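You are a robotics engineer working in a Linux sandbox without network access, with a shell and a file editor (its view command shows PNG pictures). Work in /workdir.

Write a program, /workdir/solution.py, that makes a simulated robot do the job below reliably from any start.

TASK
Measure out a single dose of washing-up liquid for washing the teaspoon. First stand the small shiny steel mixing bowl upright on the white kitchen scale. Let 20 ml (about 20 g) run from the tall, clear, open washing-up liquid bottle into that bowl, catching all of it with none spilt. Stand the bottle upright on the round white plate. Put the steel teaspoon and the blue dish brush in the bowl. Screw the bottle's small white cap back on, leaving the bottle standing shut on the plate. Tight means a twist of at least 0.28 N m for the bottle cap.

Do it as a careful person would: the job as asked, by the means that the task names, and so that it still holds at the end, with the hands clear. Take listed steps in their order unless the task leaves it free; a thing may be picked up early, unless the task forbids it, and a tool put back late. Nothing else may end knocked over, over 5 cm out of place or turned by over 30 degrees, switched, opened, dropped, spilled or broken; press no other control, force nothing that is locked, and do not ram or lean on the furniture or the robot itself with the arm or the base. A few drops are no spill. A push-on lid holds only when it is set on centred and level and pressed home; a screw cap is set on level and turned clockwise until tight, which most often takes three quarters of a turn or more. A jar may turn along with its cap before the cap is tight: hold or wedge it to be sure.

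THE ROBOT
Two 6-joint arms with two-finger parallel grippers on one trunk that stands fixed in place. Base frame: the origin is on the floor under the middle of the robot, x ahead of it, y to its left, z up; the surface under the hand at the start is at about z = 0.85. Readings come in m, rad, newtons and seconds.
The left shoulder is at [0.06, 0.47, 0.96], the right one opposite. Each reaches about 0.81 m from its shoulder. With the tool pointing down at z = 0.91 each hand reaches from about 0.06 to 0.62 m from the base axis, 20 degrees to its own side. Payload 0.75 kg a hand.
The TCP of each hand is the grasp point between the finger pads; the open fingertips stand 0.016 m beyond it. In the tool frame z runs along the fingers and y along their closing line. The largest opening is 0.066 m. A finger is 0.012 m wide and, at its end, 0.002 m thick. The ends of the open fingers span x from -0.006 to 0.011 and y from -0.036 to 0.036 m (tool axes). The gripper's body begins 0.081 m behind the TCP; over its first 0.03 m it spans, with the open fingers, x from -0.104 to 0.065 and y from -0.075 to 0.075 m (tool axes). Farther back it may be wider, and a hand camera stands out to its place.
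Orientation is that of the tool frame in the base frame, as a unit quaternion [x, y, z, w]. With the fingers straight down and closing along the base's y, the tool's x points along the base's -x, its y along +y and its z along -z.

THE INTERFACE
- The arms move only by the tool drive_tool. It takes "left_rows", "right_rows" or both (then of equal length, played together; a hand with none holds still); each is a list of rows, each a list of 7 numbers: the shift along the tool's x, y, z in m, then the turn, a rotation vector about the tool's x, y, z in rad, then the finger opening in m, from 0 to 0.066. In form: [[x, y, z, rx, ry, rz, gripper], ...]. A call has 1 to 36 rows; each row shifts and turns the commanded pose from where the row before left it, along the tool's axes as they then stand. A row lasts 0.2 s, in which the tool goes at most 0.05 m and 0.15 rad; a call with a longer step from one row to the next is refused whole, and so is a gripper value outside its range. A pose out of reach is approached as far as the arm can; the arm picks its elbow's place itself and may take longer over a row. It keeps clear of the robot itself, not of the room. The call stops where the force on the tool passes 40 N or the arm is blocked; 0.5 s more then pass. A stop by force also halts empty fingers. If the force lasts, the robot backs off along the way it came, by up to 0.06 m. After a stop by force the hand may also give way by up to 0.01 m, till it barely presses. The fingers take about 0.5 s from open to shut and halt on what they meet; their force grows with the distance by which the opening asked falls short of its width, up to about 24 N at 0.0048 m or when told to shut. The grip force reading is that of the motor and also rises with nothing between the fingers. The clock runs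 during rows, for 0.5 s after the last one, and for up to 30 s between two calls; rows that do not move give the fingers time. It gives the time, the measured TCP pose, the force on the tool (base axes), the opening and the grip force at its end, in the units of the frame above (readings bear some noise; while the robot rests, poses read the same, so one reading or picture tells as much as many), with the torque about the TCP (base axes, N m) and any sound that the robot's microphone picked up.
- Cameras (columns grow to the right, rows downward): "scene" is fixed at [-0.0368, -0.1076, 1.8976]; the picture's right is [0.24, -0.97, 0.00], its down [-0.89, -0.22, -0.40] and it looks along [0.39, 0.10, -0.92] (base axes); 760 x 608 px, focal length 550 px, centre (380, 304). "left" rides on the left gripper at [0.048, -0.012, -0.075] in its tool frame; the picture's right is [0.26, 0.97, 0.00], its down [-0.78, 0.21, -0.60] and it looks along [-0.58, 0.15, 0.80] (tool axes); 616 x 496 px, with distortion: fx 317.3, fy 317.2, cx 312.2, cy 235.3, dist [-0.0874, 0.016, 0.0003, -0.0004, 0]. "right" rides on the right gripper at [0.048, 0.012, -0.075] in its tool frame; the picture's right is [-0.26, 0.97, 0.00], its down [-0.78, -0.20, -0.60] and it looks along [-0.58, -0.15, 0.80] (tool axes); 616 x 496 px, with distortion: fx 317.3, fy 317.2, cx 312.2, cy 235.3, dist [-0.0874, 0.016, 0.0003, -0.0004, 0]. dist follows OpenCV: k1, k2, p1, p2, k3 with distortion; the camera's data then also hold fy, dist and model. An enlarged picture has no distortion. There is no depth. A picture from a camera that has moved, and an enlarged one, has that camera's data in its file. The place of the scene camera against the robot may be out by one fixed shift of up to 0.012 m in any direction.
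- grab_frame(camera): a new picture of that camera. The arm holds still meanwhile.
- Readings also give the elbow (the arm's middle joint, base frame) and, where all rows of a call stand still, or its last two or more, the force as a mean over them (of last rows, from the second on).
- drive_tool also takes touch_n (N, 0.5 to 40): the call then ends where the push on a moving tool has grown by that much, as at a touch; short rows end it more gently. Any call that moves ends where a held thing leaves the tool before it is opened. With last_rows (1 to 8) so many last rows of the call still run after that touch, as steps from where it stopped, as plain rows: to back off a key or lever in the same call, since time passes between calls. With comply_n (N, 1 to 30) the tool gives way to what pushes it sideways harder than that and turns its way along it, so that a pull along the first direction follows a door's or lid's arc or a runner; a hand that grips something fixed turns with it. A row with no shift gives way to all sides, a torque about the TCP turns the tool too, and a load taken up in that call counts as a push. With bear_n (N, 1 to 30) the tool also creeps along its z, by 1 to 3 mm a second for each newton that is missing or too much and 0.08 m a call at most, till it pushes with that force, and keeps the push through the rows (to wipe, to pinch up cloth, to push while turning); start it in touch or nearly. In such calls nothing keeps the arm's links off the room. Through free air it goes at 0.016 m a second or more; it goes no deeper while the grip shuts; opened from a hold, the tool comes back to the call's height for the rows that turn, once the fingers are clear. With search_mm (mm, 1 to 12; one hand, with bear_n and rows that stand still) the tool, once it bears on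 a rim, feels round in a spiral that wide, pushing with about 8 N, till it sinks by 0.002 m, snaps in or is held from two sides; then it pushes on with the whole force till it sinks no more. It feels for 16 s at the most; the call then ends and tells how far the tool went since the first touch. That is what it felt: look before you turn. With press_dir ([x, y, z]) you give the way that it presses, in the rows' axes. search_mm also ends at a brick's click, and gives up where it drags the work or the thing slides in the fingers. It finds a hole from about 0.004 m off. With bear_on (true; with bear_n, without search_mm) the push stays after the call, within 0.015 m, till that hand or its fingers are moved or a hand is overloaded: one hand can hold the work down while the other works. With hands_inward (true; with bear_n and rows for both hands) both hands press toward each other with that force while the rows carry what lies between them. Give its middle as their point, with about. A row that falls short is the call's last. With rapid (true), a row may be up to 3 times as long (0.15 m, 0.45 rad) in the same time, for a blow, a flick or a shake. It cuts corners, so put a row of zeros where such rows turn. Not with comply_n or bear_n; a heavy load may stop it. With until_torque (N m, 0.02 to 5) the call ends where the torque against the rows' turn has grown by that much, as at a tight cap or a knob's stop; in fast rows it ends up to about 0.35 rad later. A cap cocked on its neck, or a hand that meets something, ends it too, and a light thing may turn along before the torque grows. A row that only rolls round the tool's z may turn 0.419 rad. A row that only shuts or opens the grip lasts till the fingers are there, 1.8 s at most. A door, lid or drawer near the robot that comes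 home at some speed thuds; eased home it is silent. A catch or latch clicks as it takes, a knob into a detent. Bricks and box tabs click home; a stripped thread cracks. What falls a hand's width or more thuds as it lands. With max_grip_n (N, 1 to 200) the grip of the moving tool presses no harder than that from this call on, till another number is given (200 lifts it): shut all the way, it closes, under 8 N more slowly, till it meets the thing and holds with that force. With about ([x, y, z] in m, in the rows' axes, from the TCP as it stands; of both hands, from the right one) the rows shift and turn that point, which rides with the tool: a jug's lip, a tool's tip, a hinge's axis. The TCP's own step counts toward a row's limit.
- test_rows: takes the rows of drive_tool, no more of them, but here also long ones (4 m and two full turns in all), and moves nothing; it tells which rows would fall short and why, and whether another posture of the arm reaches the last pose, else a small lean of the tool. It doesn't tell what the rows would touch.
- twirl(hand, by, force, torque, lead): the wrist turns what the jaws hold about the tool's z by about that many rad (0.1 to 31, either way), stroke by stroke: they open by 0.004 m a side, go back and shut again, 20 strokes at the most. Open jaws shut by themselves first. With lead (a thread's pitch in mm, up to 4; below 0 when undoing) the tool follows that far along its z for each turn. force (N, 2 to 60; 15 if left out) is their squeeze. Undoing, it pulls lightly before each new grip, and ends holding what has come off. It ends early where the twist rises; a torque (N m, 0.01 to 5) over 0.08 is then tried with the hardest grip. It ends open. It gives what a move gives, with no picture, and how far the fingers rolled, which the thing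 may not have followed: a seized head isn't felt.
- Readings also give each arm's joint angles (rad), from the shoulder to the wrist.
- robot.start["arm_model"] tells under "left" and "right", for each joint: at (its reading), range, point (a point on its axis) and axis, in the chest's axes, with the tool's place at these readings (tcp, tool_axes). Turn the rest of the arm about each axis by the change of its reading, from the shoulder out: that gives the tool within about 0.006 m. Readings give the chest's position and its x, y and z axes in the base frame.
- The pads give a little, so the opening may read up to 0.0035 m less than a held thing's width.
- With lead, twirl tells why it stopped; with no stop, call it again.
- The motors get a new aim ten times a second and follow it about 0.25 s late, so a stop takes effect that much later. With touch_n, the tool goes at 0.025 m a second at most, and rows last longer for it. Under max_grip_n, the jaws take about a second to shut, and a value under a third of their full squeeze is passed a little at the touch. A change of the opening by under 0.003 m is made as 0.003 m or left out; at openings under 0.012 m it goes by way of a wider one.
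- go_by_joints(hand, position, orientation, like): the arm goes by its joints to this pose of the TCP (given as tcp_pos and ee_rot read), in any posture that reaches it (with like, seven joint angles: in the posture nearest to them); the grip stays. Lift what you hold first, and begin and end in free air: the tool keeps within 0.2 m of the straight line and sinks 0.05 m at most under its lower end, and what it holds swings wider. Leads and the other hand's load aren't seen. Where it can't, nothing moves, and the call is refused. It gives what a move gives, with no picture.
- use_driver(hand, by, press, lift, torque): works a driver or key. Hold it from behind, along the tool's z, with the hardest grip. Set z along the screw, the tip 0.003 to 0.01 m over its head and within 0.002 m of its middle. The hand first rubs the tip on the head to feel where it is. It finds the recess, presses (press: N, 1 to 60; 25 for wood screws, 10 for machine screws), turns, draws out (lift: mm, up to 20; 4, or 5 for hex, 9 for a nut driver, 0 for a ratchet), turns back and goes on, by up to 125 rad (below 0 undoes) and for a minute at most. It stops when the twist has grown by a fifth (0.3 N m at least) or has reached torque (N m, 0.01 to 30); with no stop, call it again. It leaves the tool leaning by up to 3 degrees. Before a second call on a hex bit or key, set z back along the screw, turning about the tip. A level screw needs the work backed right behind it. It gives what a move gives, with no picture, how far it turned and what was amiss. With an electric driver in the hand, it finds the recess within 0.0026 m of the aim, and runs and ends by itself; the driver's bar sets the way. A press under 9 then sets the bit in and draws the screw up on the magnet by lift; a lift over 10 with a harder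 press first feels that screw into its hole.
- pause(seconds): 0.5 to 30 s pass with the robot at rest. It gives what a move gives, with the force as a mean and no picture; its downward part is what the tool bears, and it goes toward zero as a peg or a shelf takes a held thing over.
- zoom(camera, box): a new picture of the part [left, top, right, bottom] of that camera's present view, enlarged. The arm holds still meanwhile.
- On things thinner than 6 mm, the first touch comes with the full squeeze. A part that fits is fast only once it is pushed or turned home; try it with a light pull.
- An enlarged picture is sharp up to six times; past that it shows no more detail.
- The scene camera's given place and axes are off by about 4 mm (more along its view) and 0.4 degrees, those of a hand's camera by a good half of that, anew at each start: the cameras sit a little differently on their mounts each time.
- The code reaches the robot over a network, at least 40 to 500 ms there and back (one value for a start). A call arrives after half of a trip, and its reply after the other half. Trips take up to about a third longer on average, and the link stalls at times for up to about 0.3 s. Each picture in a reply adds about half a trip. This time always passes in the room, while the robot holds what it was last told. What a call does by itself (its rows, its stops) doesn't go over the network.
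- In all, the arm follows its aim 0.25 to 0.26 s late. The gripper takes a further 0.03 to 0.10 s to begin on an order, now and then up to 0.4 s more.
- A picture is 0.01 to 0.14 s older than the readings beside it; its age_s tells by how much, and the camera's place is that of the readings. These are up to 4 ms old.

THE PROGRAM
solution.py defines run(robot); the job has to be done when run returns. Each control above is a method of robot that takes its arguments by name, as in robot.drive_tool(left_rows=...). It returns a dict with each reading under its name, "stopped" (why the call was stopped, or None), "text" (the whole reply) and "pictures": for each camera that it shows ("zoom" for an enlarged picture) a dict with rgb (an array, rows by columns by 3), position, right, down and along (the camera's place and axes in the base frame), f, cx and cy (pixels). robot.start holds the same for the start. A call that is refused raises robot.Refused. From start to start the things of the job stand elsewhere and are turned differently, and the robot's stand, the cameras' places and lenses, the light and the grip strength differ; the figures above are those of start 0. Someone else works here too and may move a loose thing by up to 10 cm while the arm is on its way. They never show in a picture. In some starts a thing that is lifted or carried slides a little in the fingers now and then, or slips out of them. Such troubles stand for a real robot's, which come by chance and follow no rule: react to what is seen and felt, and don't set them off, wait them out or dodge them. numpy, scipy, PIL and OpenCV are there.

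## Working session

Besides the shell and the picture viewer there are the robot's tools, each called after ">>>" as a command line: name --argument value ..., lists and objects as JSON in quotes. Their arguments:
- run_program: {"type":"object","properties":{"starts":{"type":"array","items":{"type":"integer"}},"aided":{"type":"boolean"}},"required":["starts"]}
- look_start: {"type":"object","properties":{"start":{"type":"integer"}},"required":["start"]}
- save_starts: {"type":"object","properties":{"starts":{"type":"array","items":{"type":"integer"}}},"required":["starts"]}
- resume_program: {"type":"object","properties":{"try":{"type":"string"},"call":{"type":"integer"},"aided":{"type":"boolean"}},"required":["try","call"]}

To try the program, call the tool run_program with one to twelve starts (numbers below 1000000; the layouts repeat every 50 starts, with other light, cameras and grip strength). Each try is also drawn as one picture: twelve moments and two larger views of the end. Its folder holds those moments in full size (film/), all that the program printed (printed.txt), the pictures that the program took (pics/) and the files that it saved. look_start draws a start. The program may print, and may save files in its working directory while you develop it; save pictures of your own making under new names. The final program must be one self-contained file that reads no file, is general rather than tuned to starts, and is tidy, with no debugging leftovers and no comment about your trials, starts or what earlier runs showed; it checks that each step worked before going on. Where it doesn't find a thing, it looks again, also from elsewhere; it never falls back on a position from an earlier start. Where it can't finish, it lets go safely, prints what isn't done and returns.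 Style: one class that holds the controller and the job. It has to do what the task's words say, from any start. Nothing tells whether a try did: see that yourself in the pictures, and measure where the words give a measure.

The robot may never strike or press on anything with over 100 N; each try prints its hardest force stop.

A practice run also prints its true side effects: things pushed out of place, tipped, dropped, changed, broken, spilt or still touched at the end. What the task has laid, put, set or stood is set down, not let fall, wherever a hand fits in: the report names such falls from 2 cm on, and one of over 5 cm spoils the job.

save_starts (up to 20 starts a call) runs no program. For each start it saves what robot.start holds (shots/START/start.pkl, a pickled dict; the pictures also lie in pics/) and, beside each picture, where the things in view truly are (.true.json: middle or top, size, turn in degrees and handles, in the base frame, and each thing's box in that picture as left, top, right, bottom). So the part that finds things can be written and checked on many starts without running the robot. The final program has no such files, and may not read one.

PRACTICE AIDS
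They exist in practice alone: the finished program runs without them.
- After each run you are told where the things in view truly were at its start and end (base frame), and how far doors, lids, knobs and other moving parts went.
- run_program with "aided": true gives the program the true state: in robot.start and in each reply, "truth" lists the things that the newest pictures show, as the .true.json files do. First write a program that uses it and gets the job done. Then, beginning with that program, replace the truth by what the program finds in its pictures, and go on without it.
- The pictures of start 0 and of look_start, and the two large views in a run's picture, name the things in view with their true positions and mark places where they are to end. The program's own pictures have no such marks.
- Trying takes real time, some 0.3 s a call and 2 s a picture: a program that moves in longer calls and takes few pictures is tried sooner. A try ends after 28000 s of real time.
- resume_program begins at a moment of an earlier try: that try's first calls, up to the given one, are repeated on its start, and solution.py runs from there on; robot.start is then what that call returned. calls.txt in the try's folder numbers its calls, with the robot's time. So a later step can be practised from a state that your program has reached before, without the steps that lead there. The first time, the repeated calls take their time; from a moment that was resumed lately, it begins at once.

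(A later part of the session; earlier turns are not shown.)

```bash
cd /workdir; cat src/d_edges.py; cat dev/hooks.py
```

```text
    # ------------------------------------------------------------------ matching shapes to pictures

    @staticmethod
    def refine(corners, step):
        """Points along a line through the corners, at most a step apart."""
        corners = np.asarray(corners, float)
        counts = (np.linalg.norm(np.diff(corners, axis=0), axis=1) / step).astype(int) + 1
        return np.vstack([np.linspace(a, b, n, endpoint=False) for a, b, n in zip(corners, corners[1:], counts)] + [corners[-1]])

    def shape(self, name):
        """A thing's sharp edges as points and tangents, and its body as a grid of points with the normals between them."""
        if name not in self.shapes:
            around = np.linspace(0, 2 * np.pi, 91)
            lines = [np.c_[x + r * np.cos(around), y + r * np.sin(around), z + 0 * around] for x, y, z, r in RINGS.get(name, [])]
            lines += [np.multiply(outline, [1, side, 1]) for outline in OUTLINES.get(name, []) for side in (-1, 1)]
            lines = [self.refine(line, 0.001) for line in lines] or [np.zeros((1, 3))]
            points = np.vstack([(line[1:] + line[:-1]) / 2 for line in lines])
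            tangents = np.vstack([np.diff(line, axis=0) for line in lines])
            z, a, b = self.refine(BODIES.get(name, np.zeros((1, 3))), 0.003).T[..., None]
            grid = np.stack([a * np.cos(around), b * np.sin(around), z + 0 * around], -1)
            normals = np.cross(grid[:-1, 1:] - grid[1:, :-1], grid[1:, 1:] - grid[:-1, :-1])
            normals = normals / np.linalg.norm(normals, axis=2, keepdims=True)
            self.shapes[name] = points, tangents, grid, np.concatenate([normals, normals[:, :1]], 1)
        return self.shapes[name]

    def edges(self, name, eye):
        """Points on the edges that a thing shows to an eye, and the edges' directions there, all in the thing's frame."""
        points, tangents, grid, normals = self.shape(name)
        facing = np.einsum("ijk,ijk->ij", normals, eye - grid[:-1])
        for di, dj in ((1, 0), (0, 1)):
            i, j = np.nonzero(facing[di:, dj:] * facing[:len(facing) - di, :facing.shape[1] - dj] < 0)
            share = (facing[i, j] / (facing[i, j] - facing[i + di, j + dj]))[:, None]
            rim = grid[i + di, j + dj]
            points = np.vstack([points, rim])
            tangents = np.vstack([tangents, np.cross((1 - share) * normals[i, j] + share * normals[i + di, j + dj], eye - rim)])
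        return points, tangents / np.linalg.norm(tangents, axis=1, keepdims=True)

    def hiding(self, view, name, point):
        """Groups of balls that may hide a thing at a point from a view: higher things, the arms and their loads."""
        for other in set(BALLS) & set(self.obstacles) - {name}:
            posts = self.obstacles[other]
            yield posts[posts[:, 3] > point[2] + 0.002][:, [0, 1, 3, 2]] + [0, 0, 0, 0.007]
        for hand in HANDS:
            load, body = np.split(self.body(hand, self.joints(hand)), [len(self.load[hand])])
            if self.holds(hand) != name:
                yield from (load, body[0:6:2] * [1, 1, 1, 1.15], body[1:6:2] * [1, 1, 1, 1.15])
            if hand != view["camera"]:
                yield from (body[6:12], body[12:], np.array([body[-1], [*SHOULDER[hand], 0.05]]))

    def unhidden(self, view, name, point):
        """For each pixel of a true view: 1 if a thing at a point could show in it, else 0."""
        mask = np.ones(view["rgb"].shape[:2], np.float32)
        circle = np.array([self.heading(angle)[:2] for angle in np.arange(16) * np.pi / 8])
        for balls in self.hiding(view, name, point):
            depths = (balls[:, :3] - view["position"]) @ view["axes"][:, 2]
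            balls, depths = balls[depths > 1.5 * balls[:, 3]], depths[depths > 1.5 * balls[:, 3]]
            rims = self.project(view, balls[:, :3])[:, None] + (view["f"] * balls[:, 3] / depths)[:, None, None] * circle
            if len(rims):
                cv2.fillConvexPoly(mask, cv2.convexHull(rims.clip(-9999, 9999).reshape(-1, 2).round().astype(np.int32)), 0)
        return mask

    def edge_view(self, view, name, point, grain, doubt=0.15):
        """The true view, shrunk to pixels of about grain at a point, with each pixel's edge and whether it isn't hidden.

        An edge is the unit vector at twice its angle, times its clearness. A thing's hidden edges count against it by doubt."""
        view = self.corrected(view)
        shrink = min(np.linalg.norm(point - view["position"]) / (view["f"] * grain), 1)
        small = cv2.resize(view["rgb"].astype(np.float32), None, fx=shrink, fy=shrink, interpolation=cv2.INTER_AREA)
        view = dict(view, rgb=small, f=view["f"] * shrink, fy=view.get("fy", view["f"]) * shrink,
                    cx=(view["cx"] + 0.5) * shrink - 0.5, cy=(view["cy"] + 0.5) * shrink - 0.5)
        level = cv2.GaussianBlur(np.log(small + 20), (0, 0), 0.6)
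        if name == "brush":
            level = 0.3 * (level[..., 2] - level[..., 0] - 0.25).clip(0)
        x, y = (np.atleast_3d(cv2.Scharr(level, -1, *order)) / 32 for order in ((1, 0), (0, 1)))
        cosine, sine, power = (cv2.GaussianBlur(part.mean(-1), (0, 0), 0.7) for part in (x * x - y * y, 2 * x * y, x * x + y * y))
        usual = 0.6 * power + cv2.GaussianBlur(power, (0, 0), 3) + 0.006 ** 2
        edges = np.dstack([cosine / usual, sine / usual, np.ones_like(usual)])
        return dict(view, doubt=doubt, edges=edges * self.unhidden(view, name, point)[..., None])

    def fits(self, name, view, place, shifts):
        """How well a thing's edges lie on those of an edge view, at each of the shifts (x, y) from a place.

        The edges that run in a thing's main direction count for less, or any straight line would fit."""
        turn = self.about_z(place[3])
        points, tangents = self.edges(name, (view["position"] - place[:3]) @ turn)
        points = place[:3] + points @ turn.T
        pixels = self.project(view, points)
        kept = np.unique(np.rint(pixels / 3) @ [1, 1e4], return_index=True)[1]
        kept = kept[self.inside(view, pixels[kept], -0.3 * len(view["rgb"]))]
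        if len(kept) < 12:
            return np.zeros(len(shifts))
        points, pixels, tangents = points[kept], pixels[kept], tangents[kept] @ turn.T
        along, forth, aside = (self.project(view, points + 1e-3 * way) - pixels for way in (tangents, *np.eye(3)[:2]))
        places = np.c_[np.ones(len(shifts)), 1e3 * shifts].astype(np.float32) @ np.float32([pixels, forth, aside]).reshape(3, -1)
        found = cv2.remap(view["edges"], places.reshape(len(shifts), -1, 2), None, cv2.INTER_LINEAR)
        angle = 2 * np.arctan2(along[:, 0], -along[:, 1])
        ways = np.c_[np.cos(angle), np.sin(angle)]
        weights = np.zeros((len(kept), 3, 2), np.float32)
        weights[:, :2, 0] = ways - 0.6 * ways.mean(0)
        weights[:, 2, 1] = (weights[:, :2, 0] * ways).sum(1)
        agreeing, seen = (found.reshape(len(shifts), -1) @ weights.reshape(-1, 2)).T
        return agreeing / (seen + view["doubt"] * (weights[:, 2, 1].sum() - seen) + 4)

    def match(self, name, view, near, reach, swing, step, expected=None):
        """The fit and the place of the best match on a grid of places within reach of one and turned by up to swing.

        Where the view leaves it open, the place keeps to the one expected."""
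        ticks = np.arange(-np.ceil(reach / step), np.ceil(reach / step) + 1) * step
        shifts = np.stack(np.meshgrid(ticks, ticks), -1).reshape(-1, 2)
        swing, lever = min(swing, PERIODS[name] / 2), FRAMES[name][2]
        best = (-np.inf, near)
        shapes = (name, "upturned spoon") if name == "spoon" and name in self.taken_at else (name,)
        for shape, turn in itertools.product(shapes, np.linspace(-swing, swing, 2 * round(swing * lever / step) + 1)):
            fits = self.fits(shape, view, near + [0, 0, 0, turn], shifts)
            if expected is not None:
                off = near + [0, 0, 0, turn] - expected
                fits -= 0.06 * np.log1p((((off[:2] + shifts) ** 2).sum(1) + (0.05 * off[3]) ** 2) / 0.006 ** 2)
            if fits.max() > best[0]:
                best = fits.max(), near + [*shifts[fits.argmax()], 0, turn]
        return best



import pickle, time, os, json, traceback
np.set_printoptions(precision=4, suppress=True, linewidth=220)
NAMES={'scale':'kitchen scale pan','plate':'side plate','bowl':'steel mixing bowl','bottle':'washing-up liquid bottle','cap':'bottle cap','spoon':'teaspoon','brush':'dish brush'}
class Dev(Job):
    def __init__(s, robot, state=None):
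        s.lf=open('log.txt','w'); s.nv=0; s.truth={}; s.now={}; s.t0=time.time(); s.ncall=0; s.notes=[]; s.skip=0; s.nstep=0
        if state:
            s.robot=robot; s.reading=dict(robot.start); s.__dict__.update(pickle.load(open('/workdir/runs/'+state+'.pkl','rb'))); s.skip=s.nstep; s.nstep=0; s.notes=[]
        else: super().__init__(robot); s.note_truth(robot.start)
    def log(s,*a):
        print('[%d %.1f r%.0f]'%(s.ncall,s.reading['time_s'],time.time()-s.t0),*a,file=s.lf); s.lf.flush()
    def note_truth(s,o):
        t=o.get('truth') or []
        if isinstance(t,dict): t=t.get('things',[])
        s.now={a['name']:a for a in t}; s.truth.update(s.now)
    def ask(s,control,**k):
        try: o=super().ask(control,**k)
        except s.robot.Refused as e: s.ncall+=1; s.log('REFUSED',control,str(e)[:300]); raise
        s.ncall+=1
        if control in('grab_frame','zoom'): s.note_truth(o)
        extra={a:b for a,b in k.items() if not a.endswith('rows') and a not in('position','orientation','like','box','camera')}
        if o.get('stopped'): s.notes.append('stop@%d'%s.ncall)
        if o.get('stopped') or (extra and control not in('go_by_joints','pause')): s.log('   call',control,extra,'stopped:',str(o.get('stopped'))[:100],'|',' ; '.join(l for l in o['text'].split('\n') if not l.startswith(('left','right','time_s','chest','truth','stopped')))[:300])
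        for l in o['text'].split('\n'):
            if 'sound' in l.lower() or 'heard' in l.lower() or 'microphone' in l.lower(): s.log('SOUND',l[:200])
        return o
    def view(s,camera,picture):
        v=super().view(camera,picture); s.nv+=1; v['n']=s.nv; v['file']='v%03d_%s.pkl'%(s.ncall,camera); s.lastfile=v['file']
        if picture is (s.robot.start.get('pictures') or {}).get(camera): return v
        pickle.dump(dict(view=v,errors=s.errors.copy(),truth=s.now,all=dict(s.truth),found=dict(s.found),obstacles=dict(s.obstacles),held=dict(s.held),load=dict(s.load),grip=dict(s.grip),reading={k:a for k,a in s.reading.items() if k not in('pictures','arm_model','text','truth')}),open(v['file'],'wb'))
        return v
    def state(s,h,aim=None):
        p,R=s.pose(h); L=s.reading
        e='' if aim is None else 'err %s %s'%(((p-aim[0])*1e3).round(1),(s.turn_vector(R@aim[1].T)/DEG).round(1))
        return '%s p %s %s q %s F %s T %s gap %.4f %.0f'%(h[0],p,e,s.joints(h).round(2),L[h+'_wrist_force'],L[h+'_ft_torque'],L[h+'_finger_gap'],L[h+'_grasp_force'])
    def drive(s,h,path,*a,**k):
        r=super().drive(h,path,*a,**k); s.log('  drive',len(path),s.state(h,s.forward(h,path[-1]))); return r
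    def choose(s,h,options,*a,**k):
        t=time.time(); options=list(options)
        try: q,poses=super().choose(h,options,*a,**k)
        except RuntimeError: s.log('  choose NONE of',len(options),'%.1fs'%(time.time()-t)); raise
        s.log('  choose cost %.2f best %.2f'%(next(c for c,p in options if p is poses),min(c for c,p in options)),len(options),'q',q.round(2),'room %.3f'%s.clearance(h,s.trace(h,poses,q) or [q],a[0] if a else ()),'%.1fs'%(time.time()-t)); return q,poses
    def fingers(s,h,o):
        super().fingers(h,o); s.log('  fingers',round(o,4),s.state(h))
    def learn_from(s,v):
        t=time.time(); r=super().learn_from(v); e=s.errors; k=6+12*HANDS.index(v['camera'])
        s.log('learn',v['camera'],r,[(len(a[1]),round(float(np.abs(s.mark_misses(a,e)).mean()),2)) for a in s.sightings[-4:]] if r else '','scene',(e[:3]/DEG).round(2),(e[3:6]*1e3).round(1),'zeros',(e[k:k+6]/DEG).round(2),'mount',(e[k+6:k+9]/DEG).round(2),(e[k+9:k+12]*1e3).round(1),'%.1fs'%(time.time()-t)); return r
    def off(s,name,p):
        t=s.now.get(NAMES[name])
        if not t: return ''
        c=t.get('centre') or t['top']
        return 'off %s %s'%(((p[:2]-c[:2])*1e3).round(1),'%.1f'%(s.wrap(p[3]-t['yaw']*DEG,PERIODS[name])/DEG) if len(p)>3 and name in('bottle','spoon','brush') else '')
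    def locate(s,name,view,near,*a):
        t=time.time(); f,p=super().locate(name,view,near,*a)
        s.log('LOCATE',name,view['camera'],'fit %.2f'%f,'OK' if f>CERTAIN[name] else 'ok' if f+EXPECTED>CERTAIN[name] else 'LOW',p,'moved %.1f'%(s.apart(p,near)*1e3),s.off(name,p),s.lastfile,'%.1fs'%(time.time()-t)); return f,p
    def search(s,name,camera):
        s.log('SEARCH',name,camera)
        if s.nstep>1: s.notes.append('search:%s/%s'%(name,camera))
        return super().search(name,camera)
    def tell(s,*names):
        s.log('   TRUTH',[(n,[s.truth.get(NAMES[n],{}).get(k) for k in('centre','yaw','tilt')],NAMES[n] in s.now) for n in names])
    def find_mouth(s,rough,axes):
        m=super().find_mouth(rough,axes); s.log('MOUTH rough',rough,'standing',s.found['bottle'],'found',m,s.off('bottle',m),s.lastfile); s.tell('bottle','cap'); return m
    def find_held_cap(s):
        o=super().find_held_cap(); p,R=s.pose('right'); s.log('HELDCAP',o,'planned',s.held['right'][1],s.off('cap',p+R@o),s.lastfile); return o
    def weigh(s,view,last=None):
        w=super().weigh(view,last); s.log('WEIGH',w,'q6 %.2f'%(s.joints('right')[5]/DEG)); return w
    def roll(s,h,a,**k):
        super().roll(h,a,**k); s.log('ROLL %.2f'%a,'q6 %.2f'%s.joints(h)[5],'Tz %.2f left %.2f'%(s.reading['right_ft_torque'][2],s.reading['left_ft_torque'][2]),'p',s.pose(h)[0],'gap %.4f'%s.gap(h))
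        if k: s.notes.append('spiral')
    def regrip_cap(s):
        s.log('REGRIP'); super().regrip_cap()
    def clear(s,h):
        try: super().clear(h)
        except Exception as e: s.log('CLEAR FAILED',h,traceback.format_exc()); s.notes.append('clearfail'); raise
    def attempt(s,step):
        s.nstep+=1
        if s.nstep<=s.skip: return None
        def logged():
            s.log('==== STEP',step.__name__)
            try: return step()
            except Exception as e:
                s.log('MISHAP',step.__name__,traceback.format_exc()); s.notes.append('%s@%d:%s'%(step.__name__,s.ncall,str(e)[:50])); raise
        r=super().attempt(logged)
        d={k:v for k,v in s.__dict__.items() if k not in('robot','lf','reading','t0')}
        pickle.dump(d,open('state_%s.pkl'%step.__name__,'wb')); s.log('SAVED',step.__name__,'at call',s.ncall)
        return r
    def do(s):
        try: super().do()
        finally: print('g',s.weight,s.empty_weight,' '.join(s.notes)[:400]); s.log('END',s.notes)
```

View /workdir/runs/038_start178/pics/010_scene.png

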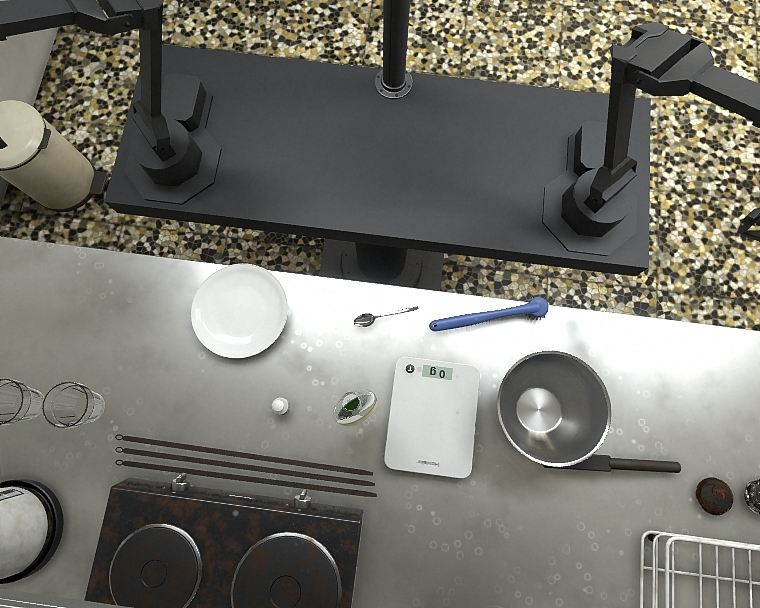

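```bash
cd /workdir; cat src/c_camera.py; ls shots | tr '\n' ' '; ls dev tmp/*.py | tr '\n' ' '
```

```text
    # ------------------------------------------------------------------ cameras

    def view(self, camera, picture):
        """A picture with its camera's data and the arm's posture."""
        return dict(picture, camera=camera, q=None if camera == "scene" else self.read_joints(camera),
                    position=np.array(picture["position"], float),
                    axes=np.array([picture[name] for name in ("right", "down", "along")], float).T)

    def corrected(self, view, errors=None):
        """The view with its camera where it truly is."""
        errors = self.errors if errors is None else errors
        if view["camera"] == "scene":
            return dict(view, position=view["position"] + errors[3:6], axes=self.turn(errors[:3]) @ view["axes"])
        hand = view["camera"]
        mount = errors[12 + 12 * HANDS.index(hand):][:6]
        point, axes = self.forward(hand, view["q"])
        true_point, true_axes = self.forward(hand, view["q"] + self.zeros(hand, errors))
        return dict(view, position=true_point + true_axes @ (axes.T @ (view["position"] - point) + mount[3:]),
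                    axes=true_axes @ self.turn(mount[:3]) @ axes.T @ view["axes"])

    @staticmethod
    def project(view, points):
        """The pixels at which points show."""
        local = (np.asarray(points) - view["position"]) @ view["axes"]
        x, y = (local[..., k] / np.maximum(local[..., 2], 1e-3) for k in (0, 1))
        if view.get("dist") is not None:
            k1, k2, p1, p2, k3 = view["dist"]
            r = np.minimum(x * x + y * y, 4)
            scale = 1 + r * (k1 + r * (k2 + r * k3))
            x, y = x * scale + 2 * p1 * x * y + p2 * (r + 2 * x * x), y * scale + p1 * (r + 2 * y * y) + 2 * p2 * x * y
        return np.stack([view["cx"] + view["f"] * x, view["cy"] + view.get("fy", view["f"]) * y], -1)

    @staticmethod
    def inside(view, pixels, border=1):
        height, width = view["rgb"].shape[:2]
        return ((pixels > border) & (pixels < [width - 1 - border, height - 1 - border])).all(-1)

    def sample(self, view, points, image=None):
        """The picture's colours at a grid of points, and which of them are in view."""
        pixels = self.project(view, points).astype(np.float32)
        image = view["rgb"] if image is None else image
        return cv2.remap(image, pixels, None, cv2.INTER_LINEAR, borderMode=cv2.BORDER_REPLICATE), self.inside(view, pixels)

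    def grab(self, camera):
        if camera != "scene":
            self.ask("pause", seconds=0.5)
        return self.view(camera, self.ask("grab_frame", camera=camera)["pictures"][camera])

    def enlarge(self, view, point, reach):
        """A new, enlarged picture by the view's camera of all within reach of a point."""
        placed = self.corrected(view)
        size = np.array(view["rgb"].shape[1::-1], float)
        half = reach * view["f"] / max((point - placed["position"]) @ placed["axes"][:, 2], 0.02)
        half = size * np.clip(half / size[1], 1 / 14, 0.49)
        middle = np.clip(self.project(placed, point), half + 1, size - half - 1)
        reply = self.ask("zoom", camera=view["camera"], box=[*(middle - half).tolist(), *(middle + half).tolist()])
        return self.view(view["camera"], reply["pictures"]["zoom"])

    # ------------------------------------------------------------------ calibration by the water marks on the counter

    @staticmethod
    def map_points(rows, columns):
        return np.stack([MAP_CORNER[0] - CELL * rows, MAP_CORNER[1] - CELL * columns, COUNTER + 0.0 * rows], -1)

    def on_counter(self, points, errors=None):
        """Where points of the map, which is drawn with the scene camera as given, truly lie."""
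        errors = self.errors if errors is None else errors
        eye = self.cameras["scene"]["position"] + errors[3:6]
        rays = (points - self.cameras["scene"]["position"]) @ self.turn(errors[:3]).T
        return eye + rays * (COUNTER - eye[2]) / rays[..., 2:]

    def faint_marks(self, view, points):
        """The faint bright marks that the view shows at a grid of points, and where it shows bare counter."""
        image, seen = self.sample(view, points)
        height = view["position"][2] - COUNTER
        seen &= ((points - view["position"]) ** 2).sum(-1) < 0.0035 * height * view["f"]
        grey = image.mean(-1, dtype=np.float32)
        level = np.log(grey + 8)
        marks = cv2.GaussianBlur(level, (0, 0), 1.2) - cv2.GaussianBlur(level, (0, 0), 4)
        other = ~seen | (marks < -0.06) | (marks > 0.16) | (grey < 35)
        bare = cv2.dilate(other.astype(np.uint8), cv2.getStructuringElement(cv2.MORPH_ELLIPSE, (19, 19))) == 0
        return marks * bare, bare

    def draw_map(self):
        """Map the marks on the counter from enlarged pictures of the scene camera."""
        points = self.map_points(*np.indices(MAP_SHAPE))
        self.marks, known = np.zeros(MAP_SHAPE, np.float32), np.zeros(MAP_SHAPE, bool)
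        whole = self.grab("scene")
        tiles = [self.enlarge(whole, np.array([0.5, y, COUNTER]), 0.235) for y in (-0.48, 0.48, -0.16, 0.16)]
        for view in tiles + [whole]:
            marks, bare = self.faint_marks(view, points)
            bare &= self.sample(view, points, self.unhidden(self.corrected(view), "counter", COUNTER * UP))[0] > 0.5
            self.marks[bare & ~known] = marks[bare & ~known]
            known |= bare

    @staticmethod
    def clear_marks(marks, least, share):
        """The cells of a map's marks, the clearest first, that have at least a share of bare counter around them."""
        strength = cv2.GaussianBlur(np.maximum(marks, 0) ** 2, (0, 0), 4)
        peaks = (strength == cv2.dilate(strength, np.ones((17, 17)))) & (strength > least ** 2)
        cells = np.argwhere(peaks & (cv2.blur(np.float32(marks != 0), (23, 23)) > share))
        return cells[np.argsort(-strength[tuple(cells.T)])]

    def match_marks(self, view, reach, most):
        """For the clearest marks in a view: their cells, and how well they fit the map at each shift within reach."""
        marks, _ = self.faint_marks(view, self.on_counter(self.map_points(*np.indices(MAP_SHAPE))))
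        cells, half = self.clear_marks(marks, 0.006, 0.8)[:most], 11
        padded, patches, span = np.pad(self.marks, reach + half), np.pad(marks, half), 2 * (reach + half) + 1
        grain = np.random.default_rng(0).normal(0, 0.002, (span, span)).astype(np.float32)
        fits = [cv2.matchTemplate(padded[i:i + span, j:j + span] + grain, patches[i:i + 2 * half + 1, j:j + 2 * half + 1],
                                  cv2.TM_CCOEFF_NORMED) for i, j in cells]
        return cells, np.array(fits)

    def nudged(self, view, change):
        return dict(view, position=view["position"] + change[3:], axes=self.turn(change[:3]) @ view["axes"])

    def rough_fit(self, view, spread, reach):
        """The turn and shift of a hand's camera that lays most of the marks in its view on marks of the map."""
        cells, fits = self.match_marks(view, reach, 45)
        if len(cells) < 5:
            return None
        widened = np.array([cv2.dilate(fit, np.ones((7, 7))) for fit in fits])
        peaks = np.argwhere((fits == widened) & (fits > 0.55))
        peaks = peaks[np.argsort(-fits[tuple(peaks.T)])[:4 * len(cells)]]
        if len(peaks) < 4:
            return None
        rays = self.map_points(*cells.T) - view["position"]
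        motions = [np.cross(axis, rays) for axis in np.eye(3)] + [axis + 0 * rays for axis in np.eye(3)]
        slopes = np.stack([(m - rays * m[:, 2:] / rays[:, 2:])[:, :2] for m in motions], -1) * spread / CELL
        triples = peaks[np.random.default_rng(0).integers(len(peaks), size=(30000, 3))]
        a, b = slopes[triples[..., 0]].reshape(-1, 6, 6) / 1.5, (reach - triples[..., 1:]).reshape(-1, 6, 1) / 1.5
        guesses = np.linalg.solve(a.transpose(0, 2, 1) @ a + np.eye(6), a.transpose(0, 2, 1) @ b)[..., 0]
        shifts = np.rint(reach - np.einsum("nij,kj->kni", slopes, guesses)).astype(int)
        within = ((shifts >= 0) & (shifts <= 2 * reach)).all(-1)
        shifts = shifts.clip(0, 2 * reach)
        agreement = (widened[np.arange(len(cells)), shifts[..., 0], shifts[..., 1]] - 0.45).clip(0) * within
        return guesses[np.argmax(agreement.sum(1) - 0.02 * (guesses ** 2).sum(1))] * spread

    def register(self, view):
        """Pixels of a hand's picture and the points of the map that they show, or None."""
        placed = self.corrected(view)
        known = sum(sighting[0]["camera"] == view["camera"] for sighting in self.sightings) >= 3
        spread = np.repeat([0.015, 0.004] if known else [0.05, 0.012], 3)
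        change = self.rough_fit(placed, spread, 25 if known else 70)
        if change is None:
            return None
        for reach in (9, 4):
            pixels, cells = [], []
            for cell, fit in zip(*self.match_marks(self.nudged(placed, change), reach, 70)):
                i, j = np.unravel_index(fit.argmax(), fit.shape)
                if fit[i, j] > 0.6 and 0 < min(i, j) and max(i, j) < 2 * reach:
                    fine = [0.5 * (a - c) / (a - 2 * b + c) for a, b, c in (fit[i - 1:i + 2, j], fit[i, j - 1:j + 2])]
                    pixels.append(self.project(self.nudged(placed, change), self.on_counter(self.map_points(*cell))))
                    cells.append(cell + np.add([i, j], fine) - reach)
            if len(cells) < 7:
                return None
            pixels, points = np.array(pixels), self.map_points(*np.transpose(cells))

            def misses(change):
                return self.project(self.nudged(placed, change), self.on_counter(points)) - pixels

            change = least_squares(lambda c: np.r_[2 * misses(c).ravel(), 0.3 * c / spread], change, loss="cauchy",
                                   x_scale=spread).x
        good = np.linalg.norm(misses(change), axis=1) < 1.2
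        return (pixels[good], points[good]) if good.sum() >= max(7, 0.7 * len(good)) else None

    def note_fingertips(self, view):
        """Add up how well the open fingertips' outlines fit a hand's picture at each shift."""
        hand, level = view["camera"], np.log(view["rgb"].mean(-1, dtype=np.float32) + 30)
        shifts = np.mgrid[-22:22.1:0.5, -22:22.1:0.5].reshape(2, -1).T
        mirror, fits = np.array([SIDE[hand], 1]), []
        for outline in TIP_OUTLINES:
            sides = np.diff(outline, axis=0)
            points = (outline[:-1] + np.linspace(0.08, 0.92, 14)[:, None, None] * sides).reshape(-1, 2)
            outward = np.tile(0.8 * sides[:, ::-1] * [1, -1] / np.linalg.norm(sides, axis=1)[:, None], (14, 1))
            centre = np.array([view["cx"], 0])
            out, within = (cv2.remap(level, ((points + step - centre) * mirror + centre + shifts[:, None]).astype(np.float32),
                                     None, cv2.INTER_LINEAR) for step in (outward, -outward))
            fits.append(np.minimum(out - within, 0.8).mean(1))
        total = fits + self.tips.get(hand, {"total": np.zeros(1)})["total"]
        self.tips[hand] = {"total": total, "shifts": shifts[total.argmax(1)], "view": dict(view, rgb=None)}

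    def tip_misses(self, hand, errors):
        """How far the fingertips show from where they would with these errors, in pixels."""
        view, middles = self.tips[hand]["view"], TIP_MIDDLES * [1, SIDE[hand], 1]
        point, axes = self.forward(hand, view["q"])
        true_point, true_axes = self.forward(hand, view["q"] + self.zeros(hand, errors))
        shown = self.project(view, point + middles @ axes.T) + self.tips[hand]["shifts"]
        return (self.project(self.corrected(view, errors), true_point + middles @ true_axes.T) - shown).ravel()

    def mark_misses(self, sighting, errors):
        view, pixels, points = sighting
        return (self.project(self.corrected(view, errors), self.on_counter(points, errors)) - pixels).ravel()

    def learn_from(self, view):
        """Refine the cameras' places and the joints' zeros with a hand's picture. Tells whether it was of use."""
        match = self.register(view)
        if match is None:
            return False
        sightings = self.sightings + [(dict(view, rgb=None), *match)]

        def misses(errors):
            pixels = [self.mark_misses(sighting, errors) for sighting in sightings]
            pixels += [self.tip_misses(hand, errors) for hand in self.tips]
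            return np.r_[1.5 * np.concatenate(pixels), errors / SPREAD]

        errors = least_squares(misses, self.errors, x_scale=SPREAD, loss="soft_l1", f_scale=2, max_nfev=12).x
        if np.abs(self.mark_misses(sightings[-1], errors)).mean() > 0.9 or np.abs(errors / SPREAD).max() > 4.5:
            return False
        self.sightings, self.errors = sightings, errors
        return True

    def foreseen(self, hand, q):
        """The view, without its picture, that a hand's camera has at the true joint angles q."""
        view = self.cameras[hand]
        (point, axes), (to_point, to_axes) = self.forward(hand, view["q"]), self.forward(hand, q - self.zeros(hand))
        return dict(view, q=q - self.zeros(hand), axes=to_axes @ axes.T @ view["axes"],
                    position=to_point + to_axes @ axes.T @ (view["position"] - point))

    def telling(self, sighting):
        """What a sighting tells about the errors, as an information matrix in units of their spread."""
        here = self.mark_misses(sighting, self.errors)
        slopes = np.array([self.mark_misses(sighting, self.errors + 0.01 * step) - here for step in np.diag(SPREAD)]) / 0.01
        return slopes @ slopes.T / (0.1 + 0.01 * len(here))

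    def stations(self, hand):
        """Postures in free air from which a hand's camera has many marks in view, with what each would tell."""
        marks, found = self.map_points(*self.clear_marks(self.marks, 0.011, 0.97).T), []
        least, most = [0.24, 0.05, 1.05, -1.8, 0.7, -2.2], [0.56, 0.55, 1.25, 0.4, 1.7, 2.2]
        for x, y, z, azimuth, pitch, roll in np.random.default_rng(0).uniform(least, most, (1500, 6)):
            for q in self.postures(hand, np.array([x, y * SIDE[hand], z]), self.tool(azimuth * SIDE[hand], pitch, roll), 0.15):
                view = self.foreseen(hand, q)
                pixels, rays = self.project(view, marks), marks - view["position"]
                far = np.linalg.norm(rays, axis=1)
                between_fingers = np.abs(pixels[:, 0] - view["cx"]) < 30 + 0.25 * pixels[:, 1]
                seen = self.inside(view, pixels, 15) & (between_fingers | (pixels[:, 1] < 135))
                seen &= (far < 0.52) & (rays[:, 0] > -0.2 * far)
                if q[2] > 0.9 and abs(q[3]) < 1.4 and q[4] > 0.3 and seen.sum() > 5 and self.clearance(hand, [q]) > 0.04:
                    found.append((seen.sum(), q, (view, pixels[seen], marks[seen])))
        found.sort(key=lambda station: -station[0])
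        return [(q, self.telling(sighting)) for _, q, sighting in found[:80]]

    def calibrate(self, hand):
        """Look at the counter from the most telling postures until four pictures have fitted the map."""
        self.note_fingertips(self.grab(hand))
        stations, used = self.stations(hand), 0
        for _ in range(min(10, len(stations))):
            known = sum(map(self.telling, self.sightings), np.eye(len(SPREAD)))
            gains = [np.linalg.slogdet(known + tells)[1] - 0.7 * np.abs(q - self.joints(hand)).max() for q, tells in stations]
            self.travel(hand, stations.pop(int(np.argmax(gains)))[0])
            view = self.grab(hand)
            self.note_fingertips(view)
            used += self.learn_from(view)
            if used == 4:
                break
        if used < 2:
            raise RuntimeError(f"the {hand} camera's place can't be found")

0 1 10 11 12 13 14 15 16 17 18 19 2 20 21 22 23 24 25 26 27 28 29 3 30 31 32 33 34 35 36 37 38 39 4 5 50 51 52 53 54 55 56 57 58 59 6 60 61 62 63 64 65 66 67 68 69 7 70 71 72 73 74 75 76 77 78 79 8 80 81 82 83 84 85 86 87 88 89 9 tmp/a.py tmp/a1.py tmp/a2.py tmp/a3.py tmp/a4.py tmp/a5.py tmp/core.py tmp/core_mod.py tmp/dbg.py tmp/dips.py tmp/dips2.py tmp/e1.py tmp/e10.py tmp/e11.py tmp/e12.py tmp/e2.py tmp/e20.py tmp/e21.py tmp/e22.py tmp/e23.py tmp/e3.py tmp/e4.py tmp/e5.py tmp/e5b.py tmp/e6.py tmp/e7.py tmp/e8.py tmp/e9.py tmp/ed.py tmp/endcrop.py tmp/fall.py tmp/fall2.py tmp/final.py tmp/green.py tmp/green2.py tmp/lint.py tmp/opt.py tmp/opt2.py tmp/s1.py tmp/s2.py tmp/s3.py tmp/s4.py tmp/s5.py tmp/sp.py tmp/sp2.py tmp/sp3.py tmp/sp4.py tmp/sp5.py tmp/srch.py tmp/t1.py tmp/t10.py tmp/t11.py tmp/t12.py tmp/t2.py tmp/t3.py tmp/t4.py tmp/t5.py tmp/t6.py tmp/t7.py tmp/t8.py tmp/t9.py tmp/v1.py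 tmp/v2.py tmp/v3.py tmp/v4.py tmp/w1.py tmp/w2.py tmp/w3.py tmp/w4.py tmp/w5.py tmp/w6.py tmp/w7.py tmp/w8.py tmp/w9.py tmp/x1.py tmp/x10.py tmp/x2.py tmp/x3.py tmp/x4.py tmp/x5.py tmp/x6.py tmp/x7.py tmp/x8.py tmp/x9.py  dev: base.py cal.py cases.py e1.py e2.py e3.py e4.py e5.py e6.py hooks.py mock.py off.py recal.py reg.py rv.py vis.py why.py x1.py x10.py x11.py x12.py x13.py x2.py x3.py x4.py x5.py x6.py x7.py x8.py x9.py 
```

```bash
cd /workdir; cat tmp/srch.py; cat dev/cases.py | head -60; ls runs/038_start178/*.pkl | head -20; ls runs | wc -l; du -sh runs; df -h . | tail -1
```

```text
from dev.vis import *
N={'scale':'kitchen scale pan','plate':'side plate','bowl':'steel mixing bowl','bottle':'washing-up liquid bottle','cap':'bottle cap','spoon':'teaspoon','brush':'dish brush'}
G={'scale':0.003,'plate':0.004,'bowl':0.003,'bottle':0.002,'cap':0.0017,'spoon':0.002,'brush':0.004}
def search(s,name,view):
    ev=s.edge_view(view,np.array([0.48,0,COUNTER]),G[name]); out=[]
    for x in np.arange(0.28,0.7,0.13):
        for y in np.arange(-0.56,0.5,0.13):
            out.append(s.match(name,ev,np.array([x,y,COUNTER,0]),0.065,0.1 if name=='scale' else np.pi,1.5*G[name]))
    return sorted(out,key=lambda a:-a[0])
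if __name__=='__main__':
  for name in sys.argv[1:]:
    R=[];t0=time.time()
    for i in list(range(0,40,2))+list(range(51,90,2)):
        s=job(i); T={a['name']:a for a in truth(i)}; a=T.get(N[name])
        p=np.array(T[N['scale']]['top'])+[0,-0.3,0] if name=='cap' else np.array(a.get('centre') or a['top'])
        r=search(s,name,s.cameras['scene']); d=np.array([s.apart(q,p) for f,q in r]); 
        k=np.argmax(d<0.025) if (d<0.025).any() else -1; w=np.argmax(d>0.04)
        R.append((i,k,r[k][0] if k>=0 else 0,r[w][0]))
    R=np.array(R); print(name,'%.1fs'%((time.time()-t0)/len(R)),'true',np.percentile(R[:,2],[0,10,50]).round(2),'false',np.percentile(R[:,3],[50,90,100]).round(2),'not first',[(int(a[0]),int(a[1]),round(a[2],2),round(a[3],2)) for a in R.tolist() if a[1]!=0],flush=True)
from dev.off import *
def cases(pat='runs/01[7-9]*'):
    out=[]
    for d in sorted(glob.glob('/workdir/'+pat)):
        if not os.path.exists(d+'/cases.pkl'): continue
        f=open(d+'/cases.pkl','rb')
        while 1:
            try: c=pickle.load(f); c['dir']=d; c['run']=os.path.basename(d); c['cam']=c['file'][5:-4]; out.append(c)
            except EOFError: break
    return out
_J={}
def setup(c):
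    """a job in the state of a case, and the case's view"""
    D=P(c['dir']+'/'+c['file']); 
    if 'j' not in _J: _J['j']=job(0)
    s=_J['j']; s.errors=D['errors']; s.found=D['found']; s.reading=dict(s.reading,**D['reading']); s.held=c.get('held',{}); s.D=D
    return s,D['view']
def sheet(ims,cols,size,labels=None,name='m'):
    ims=[cv2.resize(i,size,interpolation=cv2.INTER_AREA) for i in ims]
    for k,i in enumerate(ims):
        if labels: cv2.putText(i,str(labels[k]),(3,12),0,0.42,(255,255,0),1)
    while len(ims)%cols: ims.append(0*ims[0])
    show(np.vstack([np.hstack(ims[k:k+cols]) for k in range(0,len(ims),cols)]),name)
runs/038_start178/state_survey.pkl
runs/038_start178/v003_scene.pkl
runs/038_start178/v004_scene.pkl
runs/038_start178/v005_scene.pkl
runs/038_start178/v006_scene.pkl
runs/038_start178/v007_scene.pkl
runs/038_start178/v008_scene.pkl
runs/038_start178/v009_scene.pkl
runs/038_start178/v010_scene.pkl
runs/038_start178/v011_scene.pkl
runs/038_start178/v012_scene.pkl
runs/038_start178/v013_scene.pkl
runs/038_start178/v014_scene.pkl
runs/038_start178/v015_scene.pkl
runs/038_start178/v016_scene.pkl
runs/038_start178/v017_scene.pkl
runs/038_start178/v018_scene.pkl
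runs/038_start178/v019_scene.pkl
runs/038_start178/v020_scene.pkl
runs/038_start178/v021_scene.pkl
143
32G	runs
/dev/vda        252G   34G   48G  42% /
```

```bash
cd /workdir; grep -n "STEP\|LOCATE\|SEARCH\|choose\|MISHAP" runs/038_start183/log.txt | sed -n '1,400p' | cut -c1-170 | tail -60
```

```text
162:[198 312.8 r807]   choose cost 0.01 best 0.01 72 q [ 0.86  0.4   1.65 -1.35  1.93  2.09] room 0.062 0.0s
164:[200 315.9 r813] LOCATE plate scene fit 0.65 OK [ 0.4295 -0.3156  0.85   -0.    ] moved 0.0 off [7.5 2.4]  v200_scene.pkl 1.6s
184:[221 345.2 r860] LOCATE plate scene fit 0.68 OK [ 0.4283 -0.3161  0.85   -0.    ] moved 1.3 off [6.3 1.9]  v221_scene.pkl 1.2s
185:[222 345.2 r861] LOCATE bottle scene fit 0.59 OK [ 0.4306 -0.3182  0.856   2.1371] moved 2.7 off [ 7.6 -0.2] 7.4 v222_scene.pkl 1.4s
187:[222 345.2 r861] ==== STEP put_spoon_in
188:[223 345.2 r862] LOCATE spoon scene fit 0.60 OK [ 0.29   -0.0186  0.85    0.9607] moved 0.0 off [5.  2.4] 1.0 v223_scene.pkl 1.3s
189:[223 345.2 r862]   choose cost 0.70 best 0.00 126 q [ 1.14  0.73  0.93  0.15  1.4  -1.06] room 0.025 0.0s
190:[223 345.2 r862]   choose cost 0.70 best 0.00 126 q [ 1.14  0.73  0.93  0.15  1.4  -1.06] room 0.025 0.0s
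192:[226 355.2 r872] LOCATE spoon left fit 0.53 OK [ 0.2864 -0.019   0.85    0.9893] moved 3.6 off [1.4 2. ] 2.7 v226_left.pkl 0.2s
203:[236 366.5 r883]   choose cost 2.21 best 2.07 12364 q [ 0.65  0.6   0.92  0.2   1.46 -1.5 ] room 0.017 0.5s
205:[238 371.0 r890] LOCATE bowl scene fit 0.63 OK [ 0.5202  0.1243  0.868  -0.002 ] moved 0.0 off [3.2 4.3]  v238_scene.pkl 1.1s
211:[243 380.0 r901]   choose cost 0.00 best 0.00 4 q [ 0.85 -0.18  1.89 -0.03  1.26  0.2 ] room 0.122 0.0s
216:[250 394.9 r917] ==== STEP put_brush_in
217:[251 394.9 r918] LOCATE brush scene fit 0.75 OK [ 0.3018  0.289   0.85   -1.5663] moved 0.2 off [1.8 9. ] 0.3 v251_scene.pkl 1.4s
218:[251 394.9 r918]   choose cost 0.00 best 0.00 126 q [ 0.78  0.05  2.   -0.25  1.35  2.44] room 0.022 0.0s
220:[254 402.7 r926] LOCATE brush left fit 0.86 OK [ 0.3006  0.2902  0.85   -1.5708] moved 1.7 off [ 0.6 10.2] 0.0 v254_left.pkl 0.1s
230:[263 413.0 r936]   choose cost 4.83 best 4.83 5292 q [ 0.84  0.59  1.   -0.93  1.47  1.57] room 0.021 0.5s
232:[265 419.7 r945] LOCATE bowl scene fit 0.55 OK [ 0.52    0.1243  0.868  -0.002 ] moved 0.2 off [3.  4.3]  v265_scene.pkl 1.4s
245:[277 434.5 r969]   choose cost 0.00 best 0.00 4 q [ 0.85 -0.18  1.89 -0.03  1.26  0.2 ] room 0.144 0.0s
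250:[284 449.2 r983] ==== STEP shut_bottle
251:[285 449.2 r984] LOCATE plate scene fit 0.68 OK [ 0.4283 -0.3161  0.85   -0.    ] moved 0.0 off [6.3 1.9]  v285_scene.pkl 1.0s
252:[286 449.2 r986] LOCATE bottle scene fit 0.60 OK [ 0.4306 -0.3182  0.856   2.1121] moved 0.0 off [ 7.6 -0.2] 6.0 v286_scene.pkl 1.4s
253:[287 449.2 r987] LOCATE plate scene fit 0.68 OK [ 0.4283 -0.3161  0.85   -0.    ] moved 0.0 off [6.3 1.9]  v287_scene.pkl 1.3s
254:[287 449.2 r987]   choose NONE of 12 0.0s
255:[287 449.2 r987] MISHAP shut_bottle Traceback (most recent call last):
272:    q, poses = self.choose(hand, plans(planned), (name, "counter", *touch), suits)
274:  File "solution.py", line 1729, in choose
275:    try: q,poses=super().choose(h,options,*a,**k)
277:  File "solution.py", line 335, in choose
281:[287 449.2 r987] ==== STEP shut_bottle
282:[288 449.2 r988] LOCATE plate scene fit 0.68 OK [ 0.4283 -0.3161  0.85   -0.    ] moved 0.0 off [6.3 1.9]  v288_scene.pkl 1.0s
283:[289 449.2 r989] LOCATE bottle scene fit 0.60 OK [ 0.4306 -0.3182  0.856   2.1121] moved 0.0 off [ 7.6 -0.2] 6.0 v289_scene.pkl 1.2s
284:[290 449.2 r990] LOCATE plate scene fit 0.68 OK [ 0.4283 -0.3161  0.85   -0.    ] moved 0.0 off [6.3 1.9]  v290_scene.pkl 1.2s
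285:[290 449.2 r990]   choose NONE of 12 0.0s
286:[290 449.2 r990] MISHAP shut_bottle Traceback (most recent call last):
303:    q, poses = self.choose(hand, plans(planned), (name, "counter", *touch), suits)
305:  File "solution.py", line 1729, in choose
306:    try: q,poses=super().choose(h,options,*a,**k)
308:  File "solution.py", line 335, in choose
312:[290 449.2 r990] ==== STEP shut_bottle
313:[291 449.2 r992] LOCATE plate scene fit 0.68 OK [ 0.4283 -0.3161  0.85   -0.    ] moved 0.0 off [6.3 1.9]  v291_scene.pkl 1.2s
314:[292 449.2 r993] LOCATE bottle scene fit 0.60 OK [ 0.4306 -0.3182  0.856   2.1121] moved 0.0 off [ 7.6 -0.2] 6.0 v292_scene.pkl 1.4s
315:[293 449.2 r994] LOCATE plate scene fit 0.68 OK [ 0.4283 -0.3161  0.85   -0.    ] moved 0.0 off [6.3 1.9]  v293_scene.pkl 1.1s
316:[293 449.2 r994]   choose NONE of 12 0.0s
317:[293 449.2 r994] MISHAP shut_bottle Traceback (most recent call last):
334:    q, poses = self.choose(hand, plans(planned), (name, "counter", *touch), suits)
336:  File "solution.py", line 1729, in choose
337:    try: q,poses=super().choose(h,options,*a,**k)
339:  File "solution.py", line 335, in choose
343:[293 449.2 r994] ==== STEP shut_bottle
344:[294 449.2 r995] LOCATE plate scene fit 0.68 OK [ 0.4283 -0.3161  0.85   -0.    ] moved 0.0 off [6.3 1.9]  v294_scene.pkl 1.1s
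345:[295 449.2 r997] LOCATE bottle scene fit 0.60 OK [ 0.4306 -0.3182  0.856   2.1121] moved 0.0 off [ 7.6 -0.2] 6.0 v295_scene.pkl 1.2s
346:[296 449.2 r998] LOCATE plate scene fit 0.68 OK [ 0.4283 -0.3161  0.85   -0.    ] moved 0.0 off [6.3 1.9]  v296_scene.pkl 1.2s
347:[296 449.2 r998]   choose NONE of 12 0.0s
348:[296 449.2 r998] MISHAP shut_bottle Traceback (most recent call last):
365:    q, poses = self.choose(hand, plans(planned), (name, "counter", *touch), suits)
367:  File "solution.py", line 1729, in choose
368:    try: q,poses=super().choose(h,options,*a,**k)
370:  File "solution.py", line 335, in choose
375:[296 449.2 r998] ==== STEP return_plate
```

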